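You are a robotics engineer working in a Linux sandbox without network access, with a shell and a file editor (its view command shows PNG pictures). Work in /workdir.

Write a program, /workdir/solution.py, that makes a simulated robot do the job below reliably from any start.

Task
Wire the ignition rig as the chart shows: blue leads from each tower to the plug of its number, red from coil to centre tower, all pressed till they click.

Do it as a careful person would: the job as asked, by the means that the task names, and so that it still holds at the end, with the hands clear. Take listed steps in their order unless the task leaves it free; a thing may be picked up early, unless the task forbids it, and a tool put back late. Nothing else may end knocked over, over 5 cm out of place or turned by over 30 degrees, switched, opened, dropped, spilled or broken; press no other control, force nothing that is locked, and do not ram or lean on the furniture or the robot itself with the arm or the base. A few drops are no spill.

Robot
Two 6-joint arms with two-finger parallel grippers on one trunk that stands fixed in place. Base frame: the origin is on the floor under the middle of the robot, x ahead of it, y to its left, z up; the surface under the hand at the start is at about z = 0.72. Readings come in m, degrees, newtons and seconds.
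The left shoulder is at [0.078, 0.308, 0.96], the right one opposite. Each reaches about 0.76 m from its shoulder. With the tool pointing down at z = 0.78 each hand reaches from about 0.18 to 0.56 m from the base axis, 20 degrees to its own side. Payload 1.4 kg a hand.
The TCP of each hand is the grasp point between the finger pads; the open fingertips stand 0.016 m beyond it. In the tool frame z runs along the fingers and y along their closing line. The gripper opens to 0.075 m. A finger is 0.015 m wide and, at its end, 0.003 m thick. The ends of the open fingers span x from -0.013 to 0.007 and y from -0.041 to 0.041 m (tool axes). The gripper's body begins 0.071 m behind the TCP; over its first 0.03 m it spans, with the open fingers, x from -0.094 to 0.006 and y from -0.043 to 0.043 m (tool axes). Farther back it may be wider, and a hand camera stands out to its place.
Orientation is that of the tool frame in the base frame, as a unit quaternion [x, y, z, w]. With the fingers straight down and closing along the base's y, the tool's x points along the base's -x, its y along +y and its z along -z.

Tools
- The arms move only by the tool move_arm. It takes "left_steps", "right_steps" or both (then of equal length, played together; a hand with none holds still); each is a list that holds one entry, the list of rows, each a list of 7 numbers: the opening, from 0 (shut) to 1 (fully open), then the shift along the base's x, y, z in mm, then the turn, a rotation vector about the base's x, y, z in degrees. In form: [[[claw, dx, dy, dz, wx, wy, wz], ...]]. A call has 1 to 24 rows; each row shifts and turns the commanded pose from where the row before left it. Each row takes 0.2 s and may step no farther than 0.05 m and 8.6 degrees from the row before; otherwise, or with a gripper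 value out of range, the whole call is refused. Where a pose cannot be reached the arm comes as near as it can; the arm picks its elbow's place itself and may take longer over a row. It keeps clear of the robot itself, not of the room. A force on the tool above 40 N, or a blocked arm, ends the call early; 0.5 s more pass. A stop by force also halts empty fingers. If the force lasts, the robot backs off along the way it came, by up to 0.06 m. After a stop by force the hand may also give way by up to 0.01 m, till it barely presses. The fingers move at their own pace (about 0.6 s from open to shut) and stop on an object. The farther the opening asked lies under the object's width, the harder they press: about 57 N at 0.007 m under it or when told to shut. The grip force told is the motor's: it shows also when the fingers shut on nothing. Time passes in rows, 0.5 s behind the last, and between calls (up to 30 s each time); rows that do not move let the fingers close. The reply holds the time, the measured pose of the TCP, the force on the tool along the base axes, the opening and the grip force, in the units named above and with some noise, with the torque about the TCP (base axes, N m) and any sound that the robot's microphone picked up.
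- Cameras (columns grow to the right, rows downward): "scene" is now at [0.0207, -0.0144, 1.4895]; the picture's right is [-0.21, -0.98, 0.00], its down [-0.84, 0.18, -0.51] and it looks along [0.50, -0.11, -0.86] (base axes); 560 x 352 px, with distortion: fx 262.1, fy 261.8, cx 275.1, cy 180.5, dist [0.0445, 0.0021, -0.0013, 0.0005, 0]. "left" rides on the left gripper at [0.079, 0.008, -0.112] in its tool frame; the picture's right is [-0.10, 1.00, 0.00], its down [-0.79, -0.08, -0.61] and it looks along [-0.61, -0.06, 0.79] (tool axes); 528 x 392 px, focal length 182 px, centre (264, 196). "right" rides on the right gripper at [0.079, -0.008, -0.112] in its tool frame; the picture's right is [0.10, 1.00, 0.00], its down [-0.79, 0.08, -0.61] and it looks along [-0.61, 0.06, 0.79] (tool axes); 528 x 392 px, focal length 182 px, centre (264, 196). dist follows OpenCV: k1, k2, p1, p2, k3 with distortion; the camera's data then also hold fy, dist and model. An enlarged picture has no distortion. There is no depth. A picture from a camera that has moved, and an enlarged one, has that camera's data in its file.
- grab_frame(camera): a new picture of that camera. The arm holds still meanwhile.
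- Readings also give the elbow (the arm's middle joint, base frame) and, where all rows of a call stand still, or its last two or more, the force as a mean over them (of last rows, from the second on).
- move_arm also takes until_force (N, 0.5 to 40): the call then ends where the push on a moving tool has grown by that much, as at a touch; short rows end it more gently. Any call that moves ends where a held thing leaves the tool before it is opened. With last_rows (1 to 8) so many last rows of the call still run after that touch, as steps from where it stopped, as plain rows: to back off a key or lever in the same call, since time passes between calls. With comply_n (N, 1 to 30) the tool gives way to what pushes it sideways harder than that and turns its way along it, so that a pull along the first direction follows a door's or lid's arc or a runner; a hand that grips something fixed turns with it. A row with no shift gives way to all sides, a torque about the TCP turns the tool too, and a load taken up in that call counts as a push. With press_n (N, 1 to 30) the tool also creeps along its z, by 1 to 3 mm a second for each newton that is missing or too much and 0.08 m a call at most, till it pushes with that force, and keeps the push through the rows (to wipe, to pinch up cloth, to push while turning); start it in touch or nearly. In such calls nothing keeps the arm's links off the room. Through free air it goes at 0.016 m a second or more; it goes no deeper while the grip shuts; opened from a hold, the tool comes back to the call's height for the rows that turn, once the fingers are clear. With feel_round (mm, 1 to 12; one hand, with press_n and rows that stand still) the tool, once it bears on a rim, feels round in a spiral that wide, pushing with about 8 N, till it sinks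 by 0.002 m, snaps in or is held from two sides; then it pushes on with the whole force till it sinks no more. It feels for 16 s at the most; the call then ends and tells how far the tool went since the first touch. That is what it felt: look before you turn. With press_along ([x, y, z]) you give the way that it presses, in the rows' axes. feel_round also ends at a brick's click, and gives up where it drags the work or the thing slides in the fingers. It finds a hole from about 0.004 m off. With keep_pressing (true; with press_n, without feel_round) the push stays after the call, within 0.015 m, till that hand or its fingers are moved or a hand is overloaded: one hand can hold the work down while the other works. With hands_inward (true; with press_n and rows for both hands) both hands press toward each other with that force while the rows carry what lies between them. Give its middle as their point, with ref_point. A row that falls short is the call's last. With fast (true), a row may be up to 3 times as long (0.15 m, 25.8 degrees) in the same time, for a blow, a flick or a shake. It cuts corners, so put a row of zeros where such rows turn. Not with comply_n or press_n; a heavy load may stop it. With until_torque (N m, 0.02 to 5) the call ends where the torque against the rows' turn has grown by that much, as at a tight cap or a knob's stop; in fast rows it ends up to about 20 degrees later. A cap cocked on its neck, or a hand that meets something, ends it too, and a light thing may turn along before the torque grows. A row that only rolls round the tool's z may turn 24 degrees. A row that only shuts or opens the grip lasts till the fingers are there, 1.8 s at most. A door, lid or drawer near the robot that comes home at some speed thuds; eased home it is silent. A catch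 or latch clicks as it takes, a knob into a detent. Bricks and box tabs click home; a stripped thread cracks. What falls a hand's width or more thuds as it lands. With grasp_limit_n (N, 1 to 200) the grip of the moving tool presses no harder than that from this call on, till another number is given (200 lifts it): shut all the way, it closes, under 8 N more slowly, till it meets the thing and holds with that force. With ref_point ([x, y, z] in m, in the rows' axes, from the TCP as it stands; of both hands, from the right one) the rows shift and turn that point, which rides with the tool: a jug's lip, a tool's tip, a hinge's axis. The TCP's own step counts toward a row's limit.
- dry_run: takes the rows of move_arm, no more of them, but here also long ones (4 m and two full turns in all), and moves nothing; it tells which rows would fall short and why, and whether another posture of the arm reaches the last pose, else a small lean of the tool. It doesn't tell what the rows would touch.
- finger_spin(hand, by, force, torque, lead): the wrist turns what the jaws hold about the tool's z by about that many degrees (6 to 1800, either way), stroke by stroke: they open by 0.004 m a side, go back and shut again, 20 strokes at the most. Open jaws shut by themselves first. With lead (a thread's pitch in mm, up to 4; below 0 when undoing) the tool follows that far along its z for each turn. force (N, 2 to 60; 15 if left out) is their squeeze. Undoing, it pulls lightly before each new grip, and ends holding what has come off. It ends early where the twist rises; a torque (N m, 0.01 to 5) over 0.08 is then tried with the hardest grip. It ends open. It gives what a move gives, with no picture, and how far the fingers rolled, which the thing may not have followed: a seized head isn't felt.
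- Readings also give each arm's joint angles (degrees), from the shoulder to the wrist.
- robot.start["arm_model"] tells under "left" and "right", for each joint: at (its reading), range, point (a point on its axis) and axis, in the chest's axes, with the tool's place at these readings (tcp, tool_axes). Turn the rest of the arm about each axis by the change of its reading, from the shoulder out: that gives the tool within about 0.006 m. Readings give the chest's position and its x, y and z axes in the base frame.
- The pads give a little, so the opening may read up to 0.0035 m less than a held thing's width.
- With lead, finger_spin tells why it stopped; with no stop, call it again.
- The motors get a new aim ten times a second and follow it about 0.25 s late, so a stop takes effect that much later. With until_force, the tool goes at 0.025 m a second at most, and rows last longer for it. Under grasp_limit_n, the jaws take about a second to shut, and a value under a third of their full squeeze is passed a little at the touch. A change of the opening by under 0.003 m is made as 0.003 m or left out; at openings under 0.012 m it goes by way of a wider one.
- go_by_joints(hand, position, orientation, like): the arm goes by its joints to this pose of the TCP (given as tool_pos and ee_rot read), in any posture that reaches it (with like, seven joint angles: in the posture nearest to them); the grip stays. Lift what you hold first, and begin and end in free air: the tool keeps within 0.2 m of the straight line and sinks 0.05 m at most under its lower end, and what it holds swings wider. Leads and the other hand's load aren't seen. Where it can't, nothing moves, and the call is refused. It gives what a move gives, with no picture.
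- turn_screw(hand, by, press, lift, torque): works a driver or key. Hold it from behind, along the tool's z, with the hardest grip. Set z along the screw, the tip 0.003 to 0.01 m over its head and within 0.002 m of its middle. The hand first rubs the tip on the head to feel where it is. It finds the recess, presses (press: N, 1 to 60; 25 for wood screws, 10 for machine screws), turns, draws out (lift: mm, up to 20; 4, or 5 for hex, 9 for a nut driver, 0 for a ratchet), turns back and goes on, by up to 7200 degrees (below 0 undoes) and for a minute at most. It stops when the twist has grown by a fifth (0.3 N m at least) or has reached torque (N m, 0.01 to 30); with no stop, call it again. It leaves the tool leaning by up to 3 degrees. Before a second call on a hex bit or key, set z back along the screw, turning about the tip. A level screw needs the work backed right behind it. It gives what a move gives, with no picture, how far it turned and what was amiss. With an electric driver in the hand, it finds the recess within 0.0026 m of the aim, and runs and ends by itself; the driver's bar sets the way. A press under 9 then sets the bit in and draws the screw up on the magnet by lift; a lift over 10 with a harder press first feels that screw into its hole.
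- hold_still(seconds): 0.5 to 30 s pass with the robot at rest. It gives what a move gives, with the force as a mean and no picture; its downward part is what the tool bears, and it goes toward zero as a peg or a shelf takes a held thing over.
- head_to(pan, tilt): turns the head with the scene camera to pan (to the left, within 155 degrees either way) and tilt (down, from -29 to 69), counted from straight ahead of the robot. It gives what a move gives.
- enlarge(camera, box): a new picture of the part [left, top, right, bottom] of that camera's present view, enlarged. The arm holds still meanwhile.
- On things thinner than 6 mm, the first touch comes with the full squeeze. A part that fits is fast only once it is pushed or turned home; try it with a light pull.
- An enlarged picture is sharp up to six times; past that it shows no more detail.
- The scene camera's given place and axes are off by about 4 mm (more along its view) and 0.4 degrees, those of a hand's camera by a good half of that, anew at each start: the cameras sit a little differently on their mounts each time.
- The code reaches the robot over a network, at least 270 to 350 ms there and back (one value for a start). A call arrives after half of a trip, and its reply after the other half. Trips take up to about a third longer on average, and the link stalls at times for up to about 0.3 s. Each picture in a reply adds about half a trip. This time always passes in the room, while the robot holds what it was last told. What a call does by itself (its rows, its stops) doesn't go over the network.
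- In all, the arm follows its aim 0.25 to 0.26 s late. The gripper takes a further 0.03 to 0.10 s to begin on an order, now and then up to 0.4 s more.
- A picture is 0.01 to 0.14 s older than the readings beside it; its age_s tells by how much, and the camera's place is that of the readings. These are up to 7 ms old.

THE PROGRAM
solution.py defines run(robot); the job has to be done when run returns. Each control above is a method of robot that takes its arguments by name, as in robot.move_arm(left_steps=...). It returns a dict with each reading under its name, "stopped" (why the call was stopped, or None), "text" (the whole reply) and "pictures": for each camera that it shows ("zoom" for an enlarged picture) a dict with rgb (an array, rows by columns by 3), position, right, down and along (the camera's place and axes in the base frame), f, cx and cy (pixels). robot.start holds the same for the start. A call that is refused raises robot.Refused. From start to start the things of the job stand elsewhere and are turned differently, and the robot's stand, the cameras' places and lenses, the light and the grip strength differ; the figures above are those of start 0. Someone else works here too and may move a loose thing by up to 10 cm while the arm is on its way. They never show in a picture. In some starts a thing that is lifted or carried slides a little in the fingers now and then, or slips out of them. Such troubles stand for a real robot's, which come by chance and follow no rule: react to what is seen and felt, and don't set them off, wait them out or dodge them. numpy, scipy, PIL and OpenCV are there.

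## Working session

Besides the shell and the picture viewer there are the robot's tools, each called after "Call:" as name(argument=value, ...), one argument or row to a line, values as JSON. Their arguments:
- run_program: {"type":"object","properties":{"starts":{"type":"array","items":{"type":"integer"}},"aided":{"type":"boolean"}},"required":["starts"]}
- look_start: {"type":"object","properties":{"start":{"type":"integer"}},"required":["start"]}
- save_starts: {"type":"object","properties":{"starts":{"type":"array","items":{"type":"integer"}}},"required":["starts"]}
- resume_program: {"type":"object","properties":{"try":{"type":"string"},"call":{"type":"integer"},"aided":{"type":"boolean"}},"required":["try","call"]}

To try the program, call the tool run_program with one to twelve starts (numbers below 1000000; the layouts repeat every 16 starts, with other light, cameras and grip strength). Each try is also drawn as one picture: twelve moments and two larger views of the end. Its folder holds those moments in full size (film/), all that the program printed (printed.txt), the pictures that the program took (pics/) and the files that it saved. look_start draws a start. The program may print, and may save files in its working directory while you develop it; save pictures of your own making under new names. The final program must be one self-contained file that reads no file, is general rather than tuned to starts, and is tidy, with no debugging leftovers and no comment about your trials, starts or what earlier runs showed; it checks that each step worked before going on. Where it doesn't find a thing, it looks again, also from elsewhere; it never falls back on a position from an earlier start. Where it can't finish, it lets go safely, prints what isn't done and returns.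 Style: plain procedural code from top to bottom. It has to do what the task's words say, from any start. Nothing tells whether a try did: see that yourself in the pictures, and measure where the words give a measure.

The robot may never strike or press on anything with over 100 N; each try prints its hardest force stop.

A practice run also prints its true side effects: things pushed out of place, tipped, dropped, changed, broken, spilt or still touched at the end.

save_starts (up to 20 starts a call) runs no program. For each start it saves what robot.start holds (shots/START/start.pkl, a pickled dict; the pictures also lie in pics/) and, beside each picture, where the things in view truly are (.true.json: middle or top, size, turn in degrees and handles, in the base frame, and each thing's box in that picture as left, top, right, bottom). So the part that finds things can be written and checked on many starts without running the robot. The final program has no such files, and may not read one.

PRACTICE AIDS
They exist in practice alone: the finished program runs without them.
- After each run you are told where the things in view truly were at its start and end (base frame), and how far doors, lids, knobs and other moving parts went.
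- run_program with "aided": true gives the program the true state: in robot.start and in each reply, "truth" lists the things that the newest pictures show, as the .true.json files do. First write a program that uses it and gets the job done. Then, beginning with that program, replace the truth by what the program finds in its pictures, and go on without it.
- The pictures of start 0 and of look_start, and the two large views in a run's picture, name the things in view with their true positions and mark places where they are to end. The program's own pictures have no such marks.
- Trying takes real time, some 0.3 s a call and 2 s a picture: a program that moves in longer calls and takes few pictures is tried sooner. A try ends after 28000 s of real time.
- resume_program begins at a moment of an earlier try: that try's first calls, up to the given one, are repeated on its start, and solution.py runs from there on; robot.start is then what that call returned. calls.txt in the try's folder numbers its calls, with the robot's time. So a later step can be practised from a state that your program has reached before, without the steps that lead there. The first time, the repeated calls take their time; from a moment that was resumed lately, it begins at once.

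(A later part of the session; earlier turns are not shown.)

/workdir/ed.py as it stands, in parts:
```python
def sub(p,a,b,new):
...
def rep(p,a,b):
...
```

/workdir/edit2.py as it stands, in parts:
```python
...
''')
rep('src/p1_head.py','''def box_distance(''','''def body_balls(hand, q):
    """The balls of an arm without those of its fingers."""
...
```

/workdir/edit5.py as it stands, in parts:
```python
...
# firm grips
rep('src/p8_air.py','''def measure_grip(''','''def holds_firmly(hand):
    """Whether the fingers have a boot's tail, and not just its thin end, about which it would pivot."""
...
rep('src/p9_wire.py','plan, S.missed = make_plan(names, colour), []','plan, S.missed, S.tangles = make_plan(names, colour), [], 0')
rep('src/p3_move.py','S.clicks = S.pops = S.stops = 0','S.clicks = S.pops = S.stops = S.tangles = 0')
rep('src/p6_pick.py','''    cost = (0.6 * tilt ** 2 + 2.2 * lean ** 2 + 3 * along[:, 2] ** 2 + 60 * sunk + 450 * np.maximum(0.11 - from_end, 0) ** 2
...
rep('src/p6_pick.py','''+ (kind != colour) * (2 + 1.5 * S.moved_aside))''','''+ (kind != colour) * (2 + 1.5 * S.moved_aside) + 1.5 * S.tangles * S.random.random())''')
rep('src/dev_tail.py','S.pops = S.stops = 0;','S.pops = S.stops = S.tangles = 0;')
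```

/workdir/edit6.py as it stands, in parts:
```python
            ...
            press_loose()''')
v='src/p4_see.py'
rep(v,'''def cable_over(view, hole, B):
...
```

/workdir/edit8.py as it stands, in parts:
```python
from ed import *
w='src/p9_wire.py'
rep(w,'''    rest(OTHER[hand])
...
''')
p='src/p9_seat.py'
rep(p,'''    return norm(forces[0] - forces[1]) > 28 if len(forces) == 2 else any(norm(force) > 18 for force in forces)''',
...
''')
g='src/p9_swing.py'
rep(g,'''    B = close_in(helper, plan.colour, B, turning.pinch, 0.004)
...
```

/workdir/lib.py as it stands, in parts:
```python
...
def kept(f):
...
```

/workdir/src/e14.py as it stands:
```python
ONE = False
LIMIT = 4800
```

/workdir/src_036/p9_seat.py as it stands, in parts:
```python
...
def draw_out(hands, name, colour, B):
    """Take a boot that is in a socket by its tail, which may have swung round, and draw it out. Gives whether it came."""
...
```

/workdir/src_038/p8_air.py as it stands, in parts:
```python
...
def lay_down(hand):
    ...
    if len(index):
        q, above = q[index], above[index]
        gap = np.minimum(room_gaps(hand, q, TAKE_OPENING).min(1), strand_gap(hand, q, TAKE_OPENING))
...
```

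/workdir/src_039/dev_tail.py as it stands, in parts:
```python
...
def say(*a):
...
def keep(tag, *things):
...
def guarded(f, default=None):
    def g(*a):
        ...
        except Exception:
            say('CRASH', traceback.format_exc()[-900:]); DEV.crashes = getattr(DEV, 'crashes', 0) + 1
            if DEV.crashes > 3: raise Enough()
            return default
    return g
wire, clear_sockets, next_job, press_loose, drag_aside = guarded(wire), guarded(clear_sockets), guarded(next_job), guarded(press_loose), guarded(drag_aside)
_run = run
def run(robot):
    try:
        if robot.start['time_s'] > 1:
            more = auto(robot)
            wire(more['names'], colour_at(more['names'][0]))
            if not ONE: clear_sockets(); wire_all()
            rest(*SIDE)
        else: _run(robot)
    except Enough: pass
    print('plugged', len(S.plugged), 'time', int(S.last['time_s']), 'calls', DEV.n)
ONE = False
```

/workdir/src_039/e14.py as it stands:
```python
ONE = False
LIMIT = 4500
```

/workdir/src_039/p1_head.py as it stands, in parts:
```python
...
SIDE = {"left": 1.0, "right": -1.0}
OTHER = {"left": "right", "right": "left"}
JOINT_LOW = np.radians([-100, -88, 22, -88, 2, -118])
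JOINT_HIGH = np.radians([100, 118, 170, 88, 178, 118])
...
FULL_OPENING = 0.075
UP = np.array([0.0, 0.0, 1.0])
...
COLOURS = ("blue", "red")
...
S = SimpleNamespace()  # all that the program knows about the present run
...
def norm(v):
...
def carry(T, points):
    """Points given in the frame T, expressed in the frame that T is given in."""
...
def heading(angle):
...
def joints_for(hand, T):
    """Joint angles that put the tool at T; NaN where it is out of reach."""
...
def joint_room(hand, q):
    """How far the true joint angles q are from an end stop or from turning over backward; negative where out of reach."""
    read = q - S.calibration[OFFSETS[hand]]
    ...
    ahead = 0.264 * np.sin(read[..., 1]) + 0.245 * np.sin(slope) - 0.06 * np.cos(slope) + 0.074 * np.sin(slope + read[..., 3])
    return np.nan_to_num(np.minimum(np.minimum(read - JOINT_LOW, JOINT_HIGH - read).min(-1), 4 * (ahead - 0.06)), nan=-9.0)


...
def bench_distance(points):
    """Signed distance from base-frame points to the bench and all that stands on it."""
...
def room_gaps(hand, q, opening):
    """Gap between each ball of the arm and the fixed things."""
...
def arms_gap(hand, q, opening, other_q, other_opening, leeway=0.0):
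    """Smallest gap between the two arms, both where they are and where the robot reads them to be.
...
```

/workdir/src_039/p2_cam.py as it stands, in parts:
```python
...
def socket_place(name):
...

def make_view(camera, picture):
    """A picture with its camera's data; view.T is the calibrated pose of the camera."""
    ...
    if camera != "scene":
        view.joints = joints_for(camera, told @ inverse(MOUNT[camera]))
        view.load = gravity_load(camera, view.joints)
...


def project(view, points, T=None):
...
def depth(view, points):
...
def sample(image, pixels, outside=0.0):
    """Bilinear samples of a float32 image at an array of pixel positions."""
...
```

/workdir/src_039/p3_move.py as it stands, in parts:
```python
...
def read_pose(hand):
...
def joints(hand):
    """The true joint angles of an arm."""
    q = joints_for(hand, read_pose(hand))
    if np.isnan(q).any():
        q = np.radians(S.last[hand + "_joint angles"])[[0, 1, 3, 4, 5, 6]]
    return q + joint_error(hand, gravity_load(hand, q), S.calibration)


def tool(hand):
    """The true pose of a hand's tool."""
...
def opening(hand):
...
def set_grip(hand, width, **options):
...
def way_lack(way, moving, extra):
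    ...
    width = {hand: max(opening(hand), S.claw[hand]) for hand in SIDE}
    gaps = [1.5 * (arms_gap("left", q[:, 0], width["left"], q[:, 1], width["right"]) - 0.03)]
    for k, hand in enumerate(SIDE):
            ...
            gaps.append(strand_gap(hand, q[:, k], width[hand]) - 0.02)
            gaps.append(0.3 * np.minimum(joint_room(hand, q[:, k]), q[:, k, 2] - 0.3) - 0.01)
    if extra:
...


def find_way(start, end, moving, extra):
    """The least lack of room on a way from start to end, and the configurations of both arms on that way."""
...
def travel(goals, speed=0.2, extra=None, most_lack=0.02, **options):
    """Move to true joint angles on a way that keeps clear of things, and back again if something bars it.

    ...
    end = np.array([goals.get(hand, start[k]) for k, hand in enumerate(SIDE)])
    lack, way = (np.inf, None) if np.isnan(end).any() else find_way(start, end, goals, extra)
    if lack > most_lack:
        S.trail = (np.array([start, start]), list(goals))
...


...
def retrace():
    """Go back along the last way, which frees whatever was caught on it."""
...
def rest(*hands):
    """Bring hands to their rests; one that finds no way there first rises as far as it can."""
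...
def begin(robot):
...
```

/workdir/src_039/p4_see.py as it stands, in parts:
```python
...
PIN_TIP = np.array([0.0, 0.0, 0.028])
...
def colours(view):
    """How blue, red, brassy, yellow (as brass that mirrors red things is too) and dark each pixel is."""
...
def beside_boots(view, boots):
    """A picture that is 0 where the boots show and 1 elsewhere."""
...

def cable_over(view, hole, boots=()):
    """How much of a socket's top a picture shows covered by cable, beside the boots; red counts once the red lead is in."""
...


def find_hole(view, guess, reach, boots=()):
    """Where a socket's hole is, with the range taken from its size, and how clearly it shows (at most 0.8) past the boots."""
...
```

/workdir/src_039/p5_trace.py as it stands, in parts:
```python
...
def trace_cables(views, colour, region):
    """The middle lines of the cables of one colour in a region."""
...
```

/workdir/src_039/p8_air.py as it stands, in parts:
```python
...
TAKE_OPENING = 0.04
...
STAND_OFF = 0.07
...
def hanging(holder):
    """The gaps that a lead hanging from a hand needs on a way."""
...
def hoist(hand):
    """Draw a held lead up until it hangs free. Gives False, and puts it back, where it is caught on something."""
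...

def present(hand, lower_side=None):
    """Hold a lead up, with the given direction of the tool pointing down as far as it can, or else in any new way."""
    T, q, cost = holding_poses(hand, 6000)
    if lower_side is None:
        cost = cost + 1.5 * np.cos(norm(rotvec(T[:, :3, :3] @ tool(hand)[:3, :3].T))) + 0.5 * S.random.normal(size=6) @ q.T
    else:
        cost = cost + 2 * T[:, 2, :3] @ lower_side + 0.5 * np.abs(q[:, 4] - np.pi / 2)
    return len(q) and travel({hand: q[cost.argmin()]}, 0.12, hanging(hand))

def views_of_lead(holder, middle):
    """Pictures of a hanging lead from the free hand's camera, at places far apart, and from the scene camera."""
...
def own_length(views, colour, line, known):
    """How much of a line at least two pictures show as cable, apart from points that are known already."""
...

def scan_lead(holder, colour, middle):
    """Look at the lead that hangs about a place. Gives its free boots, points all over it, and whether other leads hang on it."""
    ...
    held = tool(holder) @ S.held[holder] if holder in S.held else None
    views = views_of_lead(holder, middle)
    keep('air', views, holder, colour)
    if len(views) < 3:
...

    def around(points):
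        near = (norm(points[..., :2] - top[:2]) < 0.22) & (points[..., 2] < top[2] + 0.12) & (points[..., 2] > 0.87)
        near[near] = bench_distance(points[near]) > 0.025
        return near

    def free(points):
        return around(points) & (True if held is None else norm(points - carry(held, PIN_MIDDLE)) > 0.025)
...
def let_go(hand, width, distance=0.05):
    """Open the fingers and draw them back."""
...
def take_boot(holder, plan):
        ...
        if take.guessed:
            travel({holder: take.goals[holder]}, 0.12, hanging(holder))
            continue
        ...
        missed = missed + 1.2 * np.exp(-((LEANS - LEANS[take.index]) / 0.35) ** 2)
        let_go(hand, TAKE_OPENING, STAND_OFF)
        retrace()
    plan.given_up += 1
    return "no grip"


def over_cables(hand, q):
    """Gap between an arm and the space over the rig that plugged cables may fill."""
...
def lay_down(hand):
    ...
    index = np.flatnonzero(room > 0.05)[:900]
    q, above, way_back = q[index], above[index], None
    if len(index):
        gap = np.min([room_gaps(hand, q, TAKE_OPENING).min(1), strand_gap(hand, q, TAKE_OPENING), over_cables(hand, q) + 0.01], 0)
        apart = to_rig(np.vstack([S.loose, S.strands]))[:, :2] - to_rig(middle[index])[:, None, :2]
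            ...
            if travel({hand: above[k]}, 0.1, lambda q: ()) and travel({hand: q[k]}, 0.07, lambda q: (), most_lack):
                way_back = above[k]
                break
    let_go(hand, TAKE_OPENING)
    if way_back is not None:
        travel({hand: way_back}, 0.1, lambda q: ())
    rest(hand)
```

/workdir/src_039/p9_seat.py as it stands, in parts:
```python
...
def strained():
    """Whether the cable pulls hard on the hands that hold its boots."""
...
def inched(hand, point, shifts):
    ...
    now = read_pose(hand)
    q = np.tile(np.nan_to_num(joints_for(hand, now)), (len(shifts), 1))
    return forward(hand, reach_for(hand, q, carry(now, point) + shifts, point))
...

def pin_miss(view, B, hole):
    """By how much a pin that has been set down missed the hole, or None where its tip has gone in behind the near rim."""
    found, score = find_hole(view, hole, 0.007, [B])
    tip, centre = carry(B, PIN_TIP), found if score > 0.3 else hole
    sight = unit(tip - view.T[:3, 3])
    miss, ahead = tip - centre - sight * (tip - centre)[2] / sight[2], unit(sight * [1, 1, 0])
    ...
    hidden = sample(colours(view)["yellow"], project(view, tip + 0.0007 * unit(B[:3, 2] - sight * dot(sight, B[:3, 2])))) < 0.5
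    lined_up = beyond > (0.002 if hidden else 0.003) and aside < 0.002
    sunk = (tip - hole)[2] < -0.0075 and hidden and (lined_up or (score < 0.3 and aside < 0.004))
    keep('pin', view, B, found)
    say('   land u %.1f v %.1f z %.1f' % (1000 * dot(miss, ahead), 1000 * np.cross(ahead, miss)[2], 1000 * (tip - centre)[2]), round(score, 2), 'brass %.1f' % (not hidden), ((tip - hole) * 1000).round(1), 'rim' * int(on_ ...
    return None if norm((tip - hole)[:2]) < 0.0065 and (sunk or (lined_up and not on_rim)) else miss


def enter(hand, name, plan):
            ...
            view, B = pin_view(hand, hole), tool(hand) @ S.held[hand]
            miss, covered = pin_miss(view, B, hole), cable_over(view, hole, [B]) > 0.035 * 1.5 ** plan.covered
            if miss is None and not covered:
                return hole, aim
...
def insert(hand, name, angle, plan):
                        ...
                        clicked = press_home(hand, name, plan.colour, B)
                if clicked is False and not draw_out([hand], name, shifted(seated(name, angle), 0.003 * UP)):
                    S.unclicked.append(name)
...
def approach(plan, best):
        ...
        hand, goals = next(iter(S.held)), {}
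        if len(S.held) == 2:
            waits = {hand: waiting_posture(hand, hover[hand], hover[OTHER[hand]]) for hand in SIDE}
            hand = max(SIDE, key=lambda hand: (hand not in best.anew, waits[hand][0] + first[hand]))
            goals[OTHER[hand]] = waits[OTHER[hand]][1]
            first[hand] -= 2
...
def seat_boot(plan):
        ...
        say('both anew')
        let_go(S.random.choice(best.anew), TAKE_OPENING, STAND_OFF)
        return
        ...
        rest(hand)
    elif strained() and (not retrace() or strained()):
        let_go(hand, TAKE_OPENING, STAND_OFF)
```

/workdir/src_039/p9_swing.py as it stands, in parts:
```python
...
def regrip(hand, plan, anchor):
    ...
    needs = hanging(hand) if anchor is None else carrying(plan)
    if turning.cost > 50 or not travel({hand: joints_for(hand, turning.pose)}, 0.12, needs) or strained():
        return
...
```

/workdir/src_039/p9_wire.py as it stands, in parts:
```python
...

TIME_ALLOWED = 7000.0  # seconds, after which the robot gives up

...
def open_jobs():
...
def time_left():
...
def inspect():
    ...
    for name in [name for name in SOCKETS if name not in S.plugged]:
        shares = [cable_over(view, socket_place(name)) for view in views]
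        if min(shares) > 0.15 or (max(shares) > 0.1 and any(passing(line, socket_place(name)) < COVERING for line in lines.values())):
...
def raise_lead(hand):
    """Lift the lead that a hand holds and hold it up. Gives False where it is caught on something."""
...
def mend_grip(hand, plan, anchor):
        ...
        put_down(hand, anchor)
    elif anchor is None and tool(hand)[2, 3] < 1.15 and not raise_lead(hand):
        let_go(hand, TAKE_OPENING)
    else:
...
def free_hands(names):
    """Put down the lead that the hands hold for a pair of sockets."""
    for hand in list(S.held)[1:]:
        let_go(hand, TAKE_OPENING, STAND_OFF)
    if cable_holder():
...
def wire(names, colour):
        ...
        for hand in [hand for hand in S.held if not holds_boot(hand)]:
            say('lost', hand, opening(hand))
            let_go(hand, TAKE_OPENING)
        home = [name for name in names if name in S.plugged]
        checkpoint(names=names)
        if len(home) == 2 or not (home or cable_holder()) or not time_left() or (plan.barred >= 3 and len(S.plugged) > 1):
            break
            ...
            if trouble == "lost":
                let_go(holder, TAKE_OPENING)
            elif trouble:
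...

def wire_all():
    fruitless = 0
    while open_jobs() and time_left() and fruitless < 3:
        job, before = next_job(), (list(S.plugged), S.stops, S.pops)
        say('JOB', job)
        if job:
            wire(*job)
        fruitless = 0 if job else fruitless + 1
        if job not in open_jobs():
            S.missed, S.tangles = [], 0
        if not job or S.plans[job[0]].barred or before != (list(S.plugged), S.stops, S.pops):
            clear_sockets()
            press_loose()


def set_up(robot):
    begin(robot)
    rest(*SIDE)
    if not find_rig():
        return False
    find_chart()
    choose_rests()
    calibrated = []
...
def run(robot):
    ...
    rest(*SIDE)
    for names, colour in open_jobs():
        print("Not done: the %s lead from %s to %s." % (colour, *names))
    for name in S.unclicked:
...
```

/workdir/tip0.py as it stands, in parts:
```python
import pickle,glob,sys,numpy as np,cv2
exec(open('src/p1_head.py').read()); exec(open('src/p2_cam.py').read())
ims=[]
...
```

View /workdir/v/a.png

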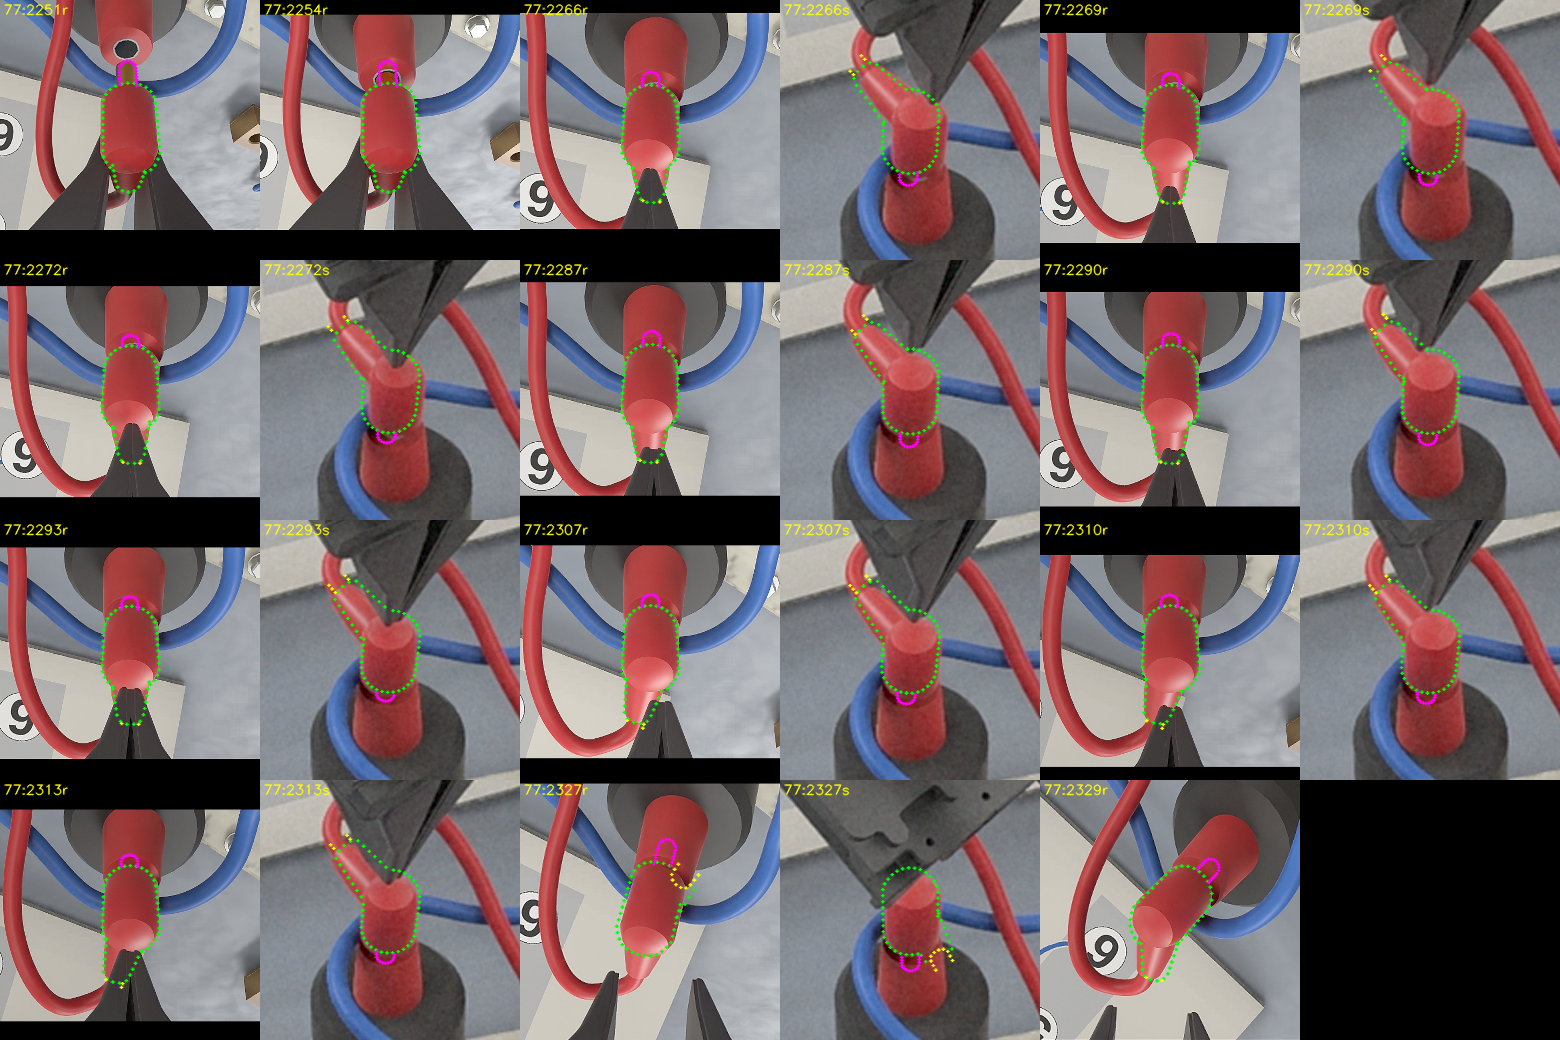

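```bash
cd /workdir; cat ed.py; cat > ed41.py <<'E'
from ed import *
# own camera against forearm
rep('src/p1_head.py','''    """How far the true joint angles q are from an end stop or from turning over backward; negative where out of reach."""''',
'''    """How far the true joint angles q are from an end stop, from turning over backward or from folding the camera onto the forearm."""''')
rep('src/p1_head.py','''    return np.nan_to_num(np.minimum(np.minimum(read - JOINT_LOW, JOINT_HIGH - read).min(-1), 4 * (ahead - 0.06)), nan=-9.0)''',
'''    unfolded = np.arccos(np.cos(q[..., 4]) * np.sin(q[..., 5])) - 0.34
    return np.nan_to_num(np.min([np.minimum(read - JOINT_LOW, JOINT_HIGH - read).min(-1), 4 * (ahead - 0.06), unfolded], 0), nan=-9.0)''')
# NaN-safe joints
rep('src/p2_cam.py','''def make_view(camera, picture):''','''def read_joints(hand, T):
    """The joint angles, as the robot reads them, at which it reads its tool to be at T."""
    q = joints_for(hand, T)
    return np.radians(S.last[hand + "_joint angles"])[[0, 1, 3, 4, 5, 6]] if np.isnan(q).any() else q


def make_view(camera, picture):''')
rep('src/p2_cam.py','view.joints = joints_for(camera, told','view.joints = read_joints(camera, told')
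rep('src/p3_move.py','''    q = joints_for(hand, read_pose(hand))
    if np.isnan(q).any():
        q = np.radians(S.last[hand + "_joint angles"])[[0, 1, 3, 4, 5, 6]]
''','''    q = read_joints(hand, read_pose(hand))
''')
rep('src/p9_seat.py','np.tile(np.nan_to_num(joints_for(hand, now)), (len(shifts), 1))','np.tile(read_joints(hand, now), (len(shifts), 1))')
# hard gaps count more, and a goal inside the other arm is refused
rep('src/p3_move.py','gaps = [1.5 * (arms_gap(','gaps = [2.2 * (arms_gap(')
rep('src/p3_move.py','gaps.append(0.3 * np.minimum(joint_room(hand, q[:, k]), q[:, k, 2] - 0.3) - 0.01)','gaps.append(0.4 * np.minimum(joint_room(hand, q[:, k]), q[:, k, 2] - 0.3) - 0.012)')
rep('src/p3_move.py','''    lack, way = (np.inf, None) if np.isnan(end).any() else find_way(start, end, goals, extra)
''','''    before, after = (arms_gap("left", left, S.claw["left"], right, S.claw["right"]) for left, right in (start, end))
    lack, way = find_way(start, end, goals, extra) if after >= min(before, 0.003) else (np.inf, None)
    say('   goal refused', before, after) if way is None else 0
''')
rep('src/p8_air.py','''def present(hand, lower_side=None):''','''def carry_to(hand, q, needs):
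    """Bring a hand with its lead to the joint angles q; the free hand first makes room if it has to."""
    if arms_gap(hand, q, 0.01, joints(OTHER[hand]), opening(OTHER[hand])) < 0.04:
        say('make room')
        travel({OTHER[hand]: S.rest[OTHER[hand]]}, extra=hanging(hand))
    return travel({hand: q}, 0.12, needs)


def present(hand, lower_side=None):''')
rep('src/p8_air.py','''    if lower_side is None:
        cost = cost + 1.5''','''    cost = cost + 40 * np.maximum(0.06 - arms_gap(hand, q, 0.01, joints(OTHER[hand]), opening(OTHER[hand])), 0)
    if lower_side is None:
        cost = cost + 1.5''')
rep('src/p8_air.py','return len(q) and travel({hand: q[cost.argmin()]}, 0.12, hanging(hand))','return len(q) and carry_to(hand, q[cost.argmin()], hanging(hand))')
rep('src/p8_air.py','travel({holder: take.goals[holder]}, 0.12, hanging(holder))','carry_to(holder, take.goals[holder], hanging(holder))')
rep('src/p9_swing.py','not travel({hand: joints_for(hand, turning.pose)}, 0.12, needs) or','not carry_to(hand, joints_for(hand, turning.pose), needs) or')
# clinging leads
rep('src/p8_air.py','''def scan_lead(holder, colour, middle):''','''def air_around(top, lowest):
    """A test for points that are in the free air about a hand."""
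    def around(points):
        near = (norm(points[..., :2] - top[:2]) < 0.22) & (points[..., 2] < top[2] + 0.12) & (points[..., 2] > lowest)
        near[near] = bench_distance(points[near]) > 0.025
        return near
    return around


def scan_lead(holder, colour, middle):''')
rep('src/p8_air.py','''    def around(points):
        near = (norm(points[..., :2] - top[:2]) < 0.22) & (points[..., 2] < top[2] + 0.12) & (points[..., 2] > 0.87)
        near[near] = bench_distance(points[near]) > 0.025
        return near

    def free''','''    def free''')
rep('src/p8_air.py','''    views = views_of_lead(holder, middle)
    keep('air\'''','''    views, around = views_of_lead(holder, middle), air_around(top, 0.87)
    keep('air\'''')
rep('src/p8_air.py','''def over_cables(hand, q):''','''def clings(hand):
    """Whether pictures from several sides show a cable on a hand that should be empty."""
    top = tool(hand)[:3, 3]
    views, around = views_of_lead(hand, top - 0.05 * UP), air_around(top, 0.98)
    keep('cling', views, hand)
    lengths = [own_length(views, colour, line[around(line)], top[None]) for colour in COLOURS for line in trace_cables(views, colour, around)]
    say('clings', len(views), np.round(lengths, 2))
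    return len(views) > 2 and max(lengths, default=0) > 0.06


def come_away(hand):
    """Let go of a lead for good. Before the hand rests, it is held up over the table and turned till nothing clings to it."""
    say('come away', hand)
    let_go(hand, FULL_OPENING if room_gaps(hand, joints(hand), FULL_OPENING).min() > 0.005 else TAKE_OPENING)
    S.claw[hand] = FULL_OPENING
    for lower_side in (UP, np.array([1.0, 0.0, 0.5]), None, None, 2 * UP, None):
        if tool(hand)[2, 3] > 1.15 or hoist(hand):
            present(hand, lower_side)
            if not clings(hand):
                break
    rest(OTHER[hand], hand)


def over_cables(hand, q):''')
rep('src/p8_air.py','q, above, way_back = q[index], above[index], None','q, above = q[index], above[index]')
rep('src/p8_air.py','''                way_back = above[k]
''','')
rep('src/p8_air.py','''    let_go(hand, TAKE_OPENING)
    if way_back is not None:
        travel({hand: way_back}, 0.1, lambda q: ())
    rest(hand)''','''    come_away(hand)''')
rep('src/p8_air.py','gap = np.min([room_gaps(hand, q, TAKE_OPENING).min(1), strand_gap','gap = np.min([room_gaps(hand, q, FULL_OPENING).min(1) + 0.008, strand_gap')
rep('src/p9_swing.py','''        let_go(hand, TAKE_OPENING, STAND_OFF)
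        rest(hand)

''' if False else '''    else:
        let_go(hand, TAKE_OPENING, STAND_OFF)
        rest(hand)''','''    else:
        come_away(hand)''')
rep('src/p9_wire.py','''not raise_lead(hand):
        let_go(hand, TAKE_OPENING)''','''not raise_lead(hand):
        come_away(hand)''')
rep('src/p9_wire.py','''            say('lost', hand, opening(hand))
            let_go(hand, TAKE_OPENING)''','''            say('lost', hand, opening(hand))
            if len(S.held) == 2:
                let_go(hand, TAKE_OPENING)
            else:
                come_away(hand)''')
rep('src/p9_wire.py','''                let_go(holder, TAKE_OPENING)''','''                come_away(holder)''')
rep('src/p9_seat.py','''    elif strained() and (not retrace() or strained()):
        let_go(hand, TAKE_OPENING, STAND_OFF)''','''    elif strained() and (not retrace() or strained()):
        give_up(hand)''')
rep('src/p9_seat.py','''        let_go(S.random.choice(best.anew), TAKE_OPENING, STAND_OFF)''','''        give_up(S.random.choice(best.anew))''')
rep('src/p9_wire.py','''            if len(S.held) == 2:
                let_go(hand, TAKE_OPENING)
            else:
                come_away(hand)''','''            give_up(hand)''')
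rep('src/p8_air.py','''def over_cables(hand, q):''','''def give_up(hand):
    """Let go of a boot; the other hand may still hold the lead."""
    if OTHER[hand] in S.held:
        let_go(hand, TAKE_OPENING, STAND_OFF)
    else:
        come_away(hand)


def over_cables(hand, q):''')
rep('src/p9_wire.py','''    for hand in list(S.held)[1:]:
        let_go(hand, TAKE_OPENING, STAND_OFF)''','''    for hand in list(S.held)[1:]:
        give_up(hand)''')
# landing
rep('src/p9_seat.py','''def pin_miss(view, B, hole):
    """By how much a pin that has been set down missed the hole, or None where its tip has gone in behind the near rim."""
    found, score = find_hole(view, hole, 0.007, [B])
    tip, centre = carry(B, PIN_TIP), found if score > 0.3 else hole
''','''def pin_miss(view, B, hole):
    """By how much a pin that was set down missed the hole (None if it went in behind the near rim), and the hole in this picture."""
    found, score = find_hole(view, hole, 0.007, [B])
    tip, centre = carry(B, PIN_TIP), found if score > 0.3 else hole
''')
rep('src/p9_seat.py','lined_up = beyond > (0.002 if hidden else 0.003) and aside < 0.002','lined_up = beyond - max(aside, 0.0005) > (0.0015 if hidden else 0.0025) and aside < 0.002')
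rep('src/p9_seat.py',", 'cover %.0f' % (100 * cable_over(view, hole, [B])))",", 'cover %.0f' % (100 * cable_over(view, centre, 0.0078, [B])))")
rep('src/p9_seat.py','''and not on_rim)) else miss
''','''and not on_rim)) else miss, centre
''')
rep('src/p9_seat.py','''            miss, covered = pin_miss(view, B, hole), cable_over(view, hole, [B]) > 0.035 * 1.5 ** plan.covered
''','''            miss, centre = pin_miss(view, B, hole)
            covered = cable_over(view, centre, 0.0078, [B], 0.004 if miss is None else 1.0) > 0.045 * 1.5 ** plan.covered
''')
sub('src/p4_see.py','def cable_over(view, hole, boots=()):','def find_hole(','''def cable_over(view, place, radius, boots=(), thickest=1.0):
    """How much of a level disc a picture shows covered by cable, beside the boots; red counts once the red lead is in.

    Cables that look thicker than the given radius are nearer to the camera and don't count.
    """
    disc = np.vstack([r * heading(np.arange(0, 2 * np.pi, 0.0005 / r)) for r in np.arange(0.0005, radius, 0.0005)])
    cable = (colours(view)["blue"] > 0.4) | ((colours(view)["red"] > 0.75) & ({"coil", "centre tower"} <= set(S.plugged)))
    limit = thickest * view.f / depth(view, place)
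    thin = cv2.distanceTransform(cable.astype(np.uint8), cv2.DIST_L2, 5) < limit
    cable &= thin.all() or cv2.distanceTransform(thin.astype(np.uint8), cv2.DIST_L2, 5) > 1.5 * limit
    return sample(beside_boots(view, boots) * cable, project(view, place + disc)).mean()


''')
rep('src/p9_wire.py','cable_over(view, socket_place(name))','cable_over(view, socket_place(name) + 0.003 * UP, 0.009)')
rep('src/p9_seat.py','''                if clicked is False and not draw_out(''','''                plan.barred += clicked is False
                if clicked is False and not draw_out(''')
E
python3 ed41.py; grep -n "def find_hole" -B3 src/p4_see.py
```

```text
def sub(p,a,b,new):
    s=open(p).read(); i=s.index(a); j=s.index(b,i) if b else len(s); open(p,'w').write(s[:i]+new+s[j:])
def rep(p,a,b):
    s=open(p).read(); assert s.count(a)==1,(a,s.count(a)); open(p,'w').write(s.replace(a,b))
205-    return sample(beside_boots(view, boots) * cable, project(view, place + disc)).mean()
206-
207-
208:def find_hole(view, guess, reach, boots=()):
```

```bash
cd /workdir; cat > ed42.py <<'E'
from ed import *
rep('src/p8_air.py','for lower_side in (UP, np.array([1.0, 0.0, 0.5]), None, None, 2 * UP, None):','for lower_side in ([0, 0, 2], [2, 0, 1], None, None, [2, 0, 2], None):')
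rep('src/p9_wire.py','TIME_ALLOWED = 7000.0','TIME_ALLOWED = 8000.0')
sub('src/p9_wire.py','def wire_all():','def set_up','''def wire_all():
    """Put in one lead after the other, and look the rig over whenever something has happened to it."""
    fruitless = 0
    while open_jobs() and time_left() and fruitless < 4:
        job, fruitless = None, fruitless + 1
        try:
            job, before = next_job(), (list(S.plugged), S.stops, S.pops)
            say('JOB', job)
            if job:
                wire(*job)
                fruitless = 0
            if job not in open_jobs():
                S.missed, S.tangles = [], 0
            if not job or S.plans[job[0]].barred or before != (list(S.plugged), S.stops, S.pops):
                clear_sockets()
                press_loose()
        except (S.robot.Refused, ValueError, IndexError) as trouble:
            print("A step failed and is begun anew:", trouble)
            free_hands(job[0] if job else ())


''')
sub('src/p9_wire.py','def run(robot):','    for names, colour in open_jobs():\n        print','''def run(robot):
    begin(robot)
    try:
        if set_up():
            wire_all()
        else:
            print("The rig could not be found and measured.")
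        rest(*SIDE)
    except (robot.Refused, ValueError, IndexError) as trouble:
        print("The robot cannot go on:", trouble)
        for hand in SIDE:
            set_grip(hand, FULL_OPENING)
''')
rep('src/p9_wire.py','''def set_up(robot):
    begin(robot)
''','''def set_up():
    """Find the rig and the chart, and calibrate both arms on the rig. Gives whether that worked."""
''')
sub('src/dev_tail.py',"            say('CRASH'","    return g","""            say('CRASH', traceback.format_exc()[-900:]); raise
""")
rep('src/dev_tail.py',"guarded(press_loose), guarded(drag_aside)","guarded(press_loose), drag_aside")
E
python3 ed42.py; ./mk.sh src/p[1-9]_*.py src/dev_tail.py src/e14.py; python3 chk.py; cat > t133.py <<'E'
from lib import *
r={}
for f in glob.glob('runs/039_start*/keep_*_hand.pkl')[::3]+glob.glob('runs/039_start*/keep_*_pin.pkl')[::6]+glob.glob('runs/039_start*/keep_*_air.pkl')[::2]:
    kept(f)
    for h in SIDE:
        q=joints(h)
        if norm(q-S.rest[h])>0.2: r.setdefault(f[-8:-4],[]).append(np.arccos(np.cos(q[4])*np.sin(q[5]))-0.34)
for k,v in r.items(): print(k,len(v),[round(np.mean(np.array(v)<t),3) for t in (-0.05,0,0.05,0.1,0.2)])
E
python3 t133.py; cat t123.py
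```

```text
unused globals ['_', 'os', 'restore', 'savelog', 'sys']
S unset set() S unread set()
hand 1304 [np.float64(0.014), np.float64(0.018), np.float64(0.027), np.float64(0.037), np.float64(0.067)]
_pin 374 [np.float64(0.0), np.float64(0.0), np.float64(0.0), np.float64(0.0), np.float64(0.003)]
_air 370 [np.float64(0.003), np.float64(0.011), np.float64(0.014), np.float64(0.024), np.float64(0.049)]
from t120 import *
import traceback
os.environ['SAY']='1'
for a in sys.argv[1:]:
    r,s,n=a.split(':')
    near=lambda tag:min(glob.glob(f'runs/{r}_start{s}/keep_*_{tag}.pkl'),key=lambda f:abs(int(f.split('keep_')[1][:4])-int(n)))
    pv=[v for v in kept(near('pick'))[0] if v.camera=='scene'][0]
    views=kept(near('pick'))[0]; mock(); S.scene=pv; S.hand_view=make_view('left',dict(json.load(open('start0/pics/000_left.json')),rgb=cv2.imread('start0/pics/000_left.png')))
    lib.survey=lambda *a: views; lib.look=lambda *a: pv if a[0]=='scene' else views[0]
    print('==',a,list(S.plugged))
    t=time.time()
    try:
        job=next_job(); print(job,round(time.time()-t,1))
        h=cable_holder(); print(h, raise_lead(h), round(time.time()-t,1))
        print(len(views_of_lead(h,tool(h)[:3,3]-0.08*UP)),round(time.time()-t,1))
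        print(lies_in_the_way(job[0],np.zeros((0,3))+tool(h)[:3,3]))
        make_plan(*job)
        lay_down(h); print(round(time.time()-t,1))
    except Exception: traceback.print_exc()
```

```bash
cd /workdir; timeout 280 python3 t123.py 039:82:1598 039:74:900 2>&1 | cut -c1-160; cat > t134.py <<'E'
from lib import *
import lib
fs=sorted(glob.glob('runs/039_start*/keep_*_air.pkl'))[::9]
for f in fs:
    views,holder,colour=kept(f); top=tool(holder)[:3,3]; around=air_around(top,0.98); out=[]
    for c in COLOURS: out.append(max([own_length(views,c,l[around(l)],top[None]) for l in trace_cables(views,c,around)],default=0))
    print(f[14:26],colour[0],len(views),np.round(out,2),end=' | ')
E
timeout 280 python3 t134.py
```

```text
Traceback (most recent call last):
  File "/workdir/t123.py", line 14, in <module>
    h=cable_holder(); print(h, raise_lead(h), round(time.time()-t,1))
                               ~~~~~~~~~~^^^
  File "/workdir/src/p9_wire.py", line 96, in raise_lead
    if not hoist(hand):
           ~~~~~^^^^^^
  File "/workdir/src/p8_air.py", line 38, in hoist
    rest(OTHER[hand])
         ~~~~~^^^^^^
KeyError: None
== 039:82:1598 ['tower 1', 'plug 1', 'plug 2', 'tower 2', 'coil', 'centre tower', 'plug 5', 'tower 5', 'plug 6', 'tower 6']
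options [-0.04 -0.23] []
options [0.2  0.28] []
options [-0.04  0.28] []
options [ 0.2  -0.26] []
options [-0.04 -0.08] []
options [0.2  0.13] []
options [-0.04  0.16] []
options [ 0.2  -0.14] []
None 3.3
== 039:74:900 ['tower 1', 'plug 1']
options [ 0.08 -0.26] [('b', np.float64(4.3)), ('b', np.float64(9.5))]
options [-0.04 -0.23] [('b', np.float64(3.6)), ('b', np.float64(9.5))]
pick right blue 3.6 [ 0.15 -0.26  0.78]
(('tower 2', 'plug 2'), 'blue') 2.3
right True 2.7
4 2.8
in the way 0.0
False
lay down right [0.05 0.25 0.79] 0.0 49.0 0.03
come away right
clings 4 [0.1  0.02 0.01 0.01 0.01 0.01 0.   0.   0.01 0.01 0.01]
clings 4 [0.   0.   0.01 0.01 0.01 0.   0.   0.01 0.01 0.01]
10.3
72/keep_0079 b 4 [0.31 0.06] | 72/keep_0859 b 4 [0.28 0.  ] | 72/keep_1358 b 4 [0.25 0.  ] | 72/keep_1812 b 4 [0.2 0. ] | 73/keep_0590 r 4 [0.   0.27] | 73/keep_1313 b 4 [0.31 0.  ] | 74/keep_0087 b 4 [0.26 0.05] | 74/keep_0281 b 4 [0.26 0.  ] | 74/keep_0616 b 4 [0.23 0.  ] | 74/keep_0982 b 4 [0.28 0.  ] | 74/keep_1351 r 4 [0.   0.19] | 74/keep_1758 b 4 [0.18 0.  ] | 75/keep_0118 b 4 [0.11 0.  ] | 75/keep_0712 b 4 [0.23 0.  ] | 75/keep_1592 b 4 [0.19 0.  ] | 76/keep_0720 b 4 [0.23 0.  ] | 76/keep_1146 r 4 [0.   0.26] | 76/keep_1428 r 4 [0.   0.31] | 76/keep_2191 b 4 [0.26 0.  ] | 77/keep_0769 b 4 [0.23 0.04] | 77/keep_1281 b 4 [0.2 0. ] | 77/keep_2042 r 4 [0.  0.3] | 78/keep_0086 b 4 [0.31 0.  ] | 78/keep_0556 b 4 [0.31 0.  ] | 78/keep_1304 b 4 [0.25 0.  ] | 78/keep_1886 b 4 [0.3 0. ] | 79/keep_0425 b 4 [0.25 0.  ] | 79/keep_1167 b 4 [0.11 0.  ] | 80/keep_0335 b 4 [0.1 0. ] | 80/keep_1185 b 4 [0.21 0.  ] | 81/keep_0121 b 4 [0.16 0.  ] | 81/keep_0676 r 4 [0.08 0.28] | 81/keep_0832 b 4 [0.18 0.  ] | 81/keep_1168 b 4 [0.26 0.  ] | 81/keep_1699 b 4 [0.1 0. ] | 82/keep_0495 r 4 [0.   0.31] | 82/keep_1152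 b 4 [0.11 0.04] | 82/keep_1479 b 4 [0.25 0.  ] | 82/keep_1911 b 4 [0.11 0.05] | 83/keep_0710 b 4 [0.19 0.  ] | 83/keep_1619 r 4 [0.   0.13] | 
```

```bash
cd /workdir; sed -i 's/max(lengths, default=0) > 0.06/max(lengths, default=0) > 0.07/' src/p8_air.py; printf 'ONE = False\nLIMIT = 5600\n' > src/e14.py; ./mk.sh src/p[1-9]_*.py src/dev_tail.py src/e14.py; python3 chk.py; cp -r src src_040; rm -rf runs/03[1-7]_*; df -h . | tail -1
```

```text
unused globals ['_', 'os', 'restore', 'savelog', 'sys']
S unset set() S unread set()
/dev/vda        252G   22G   60G  27% /
```

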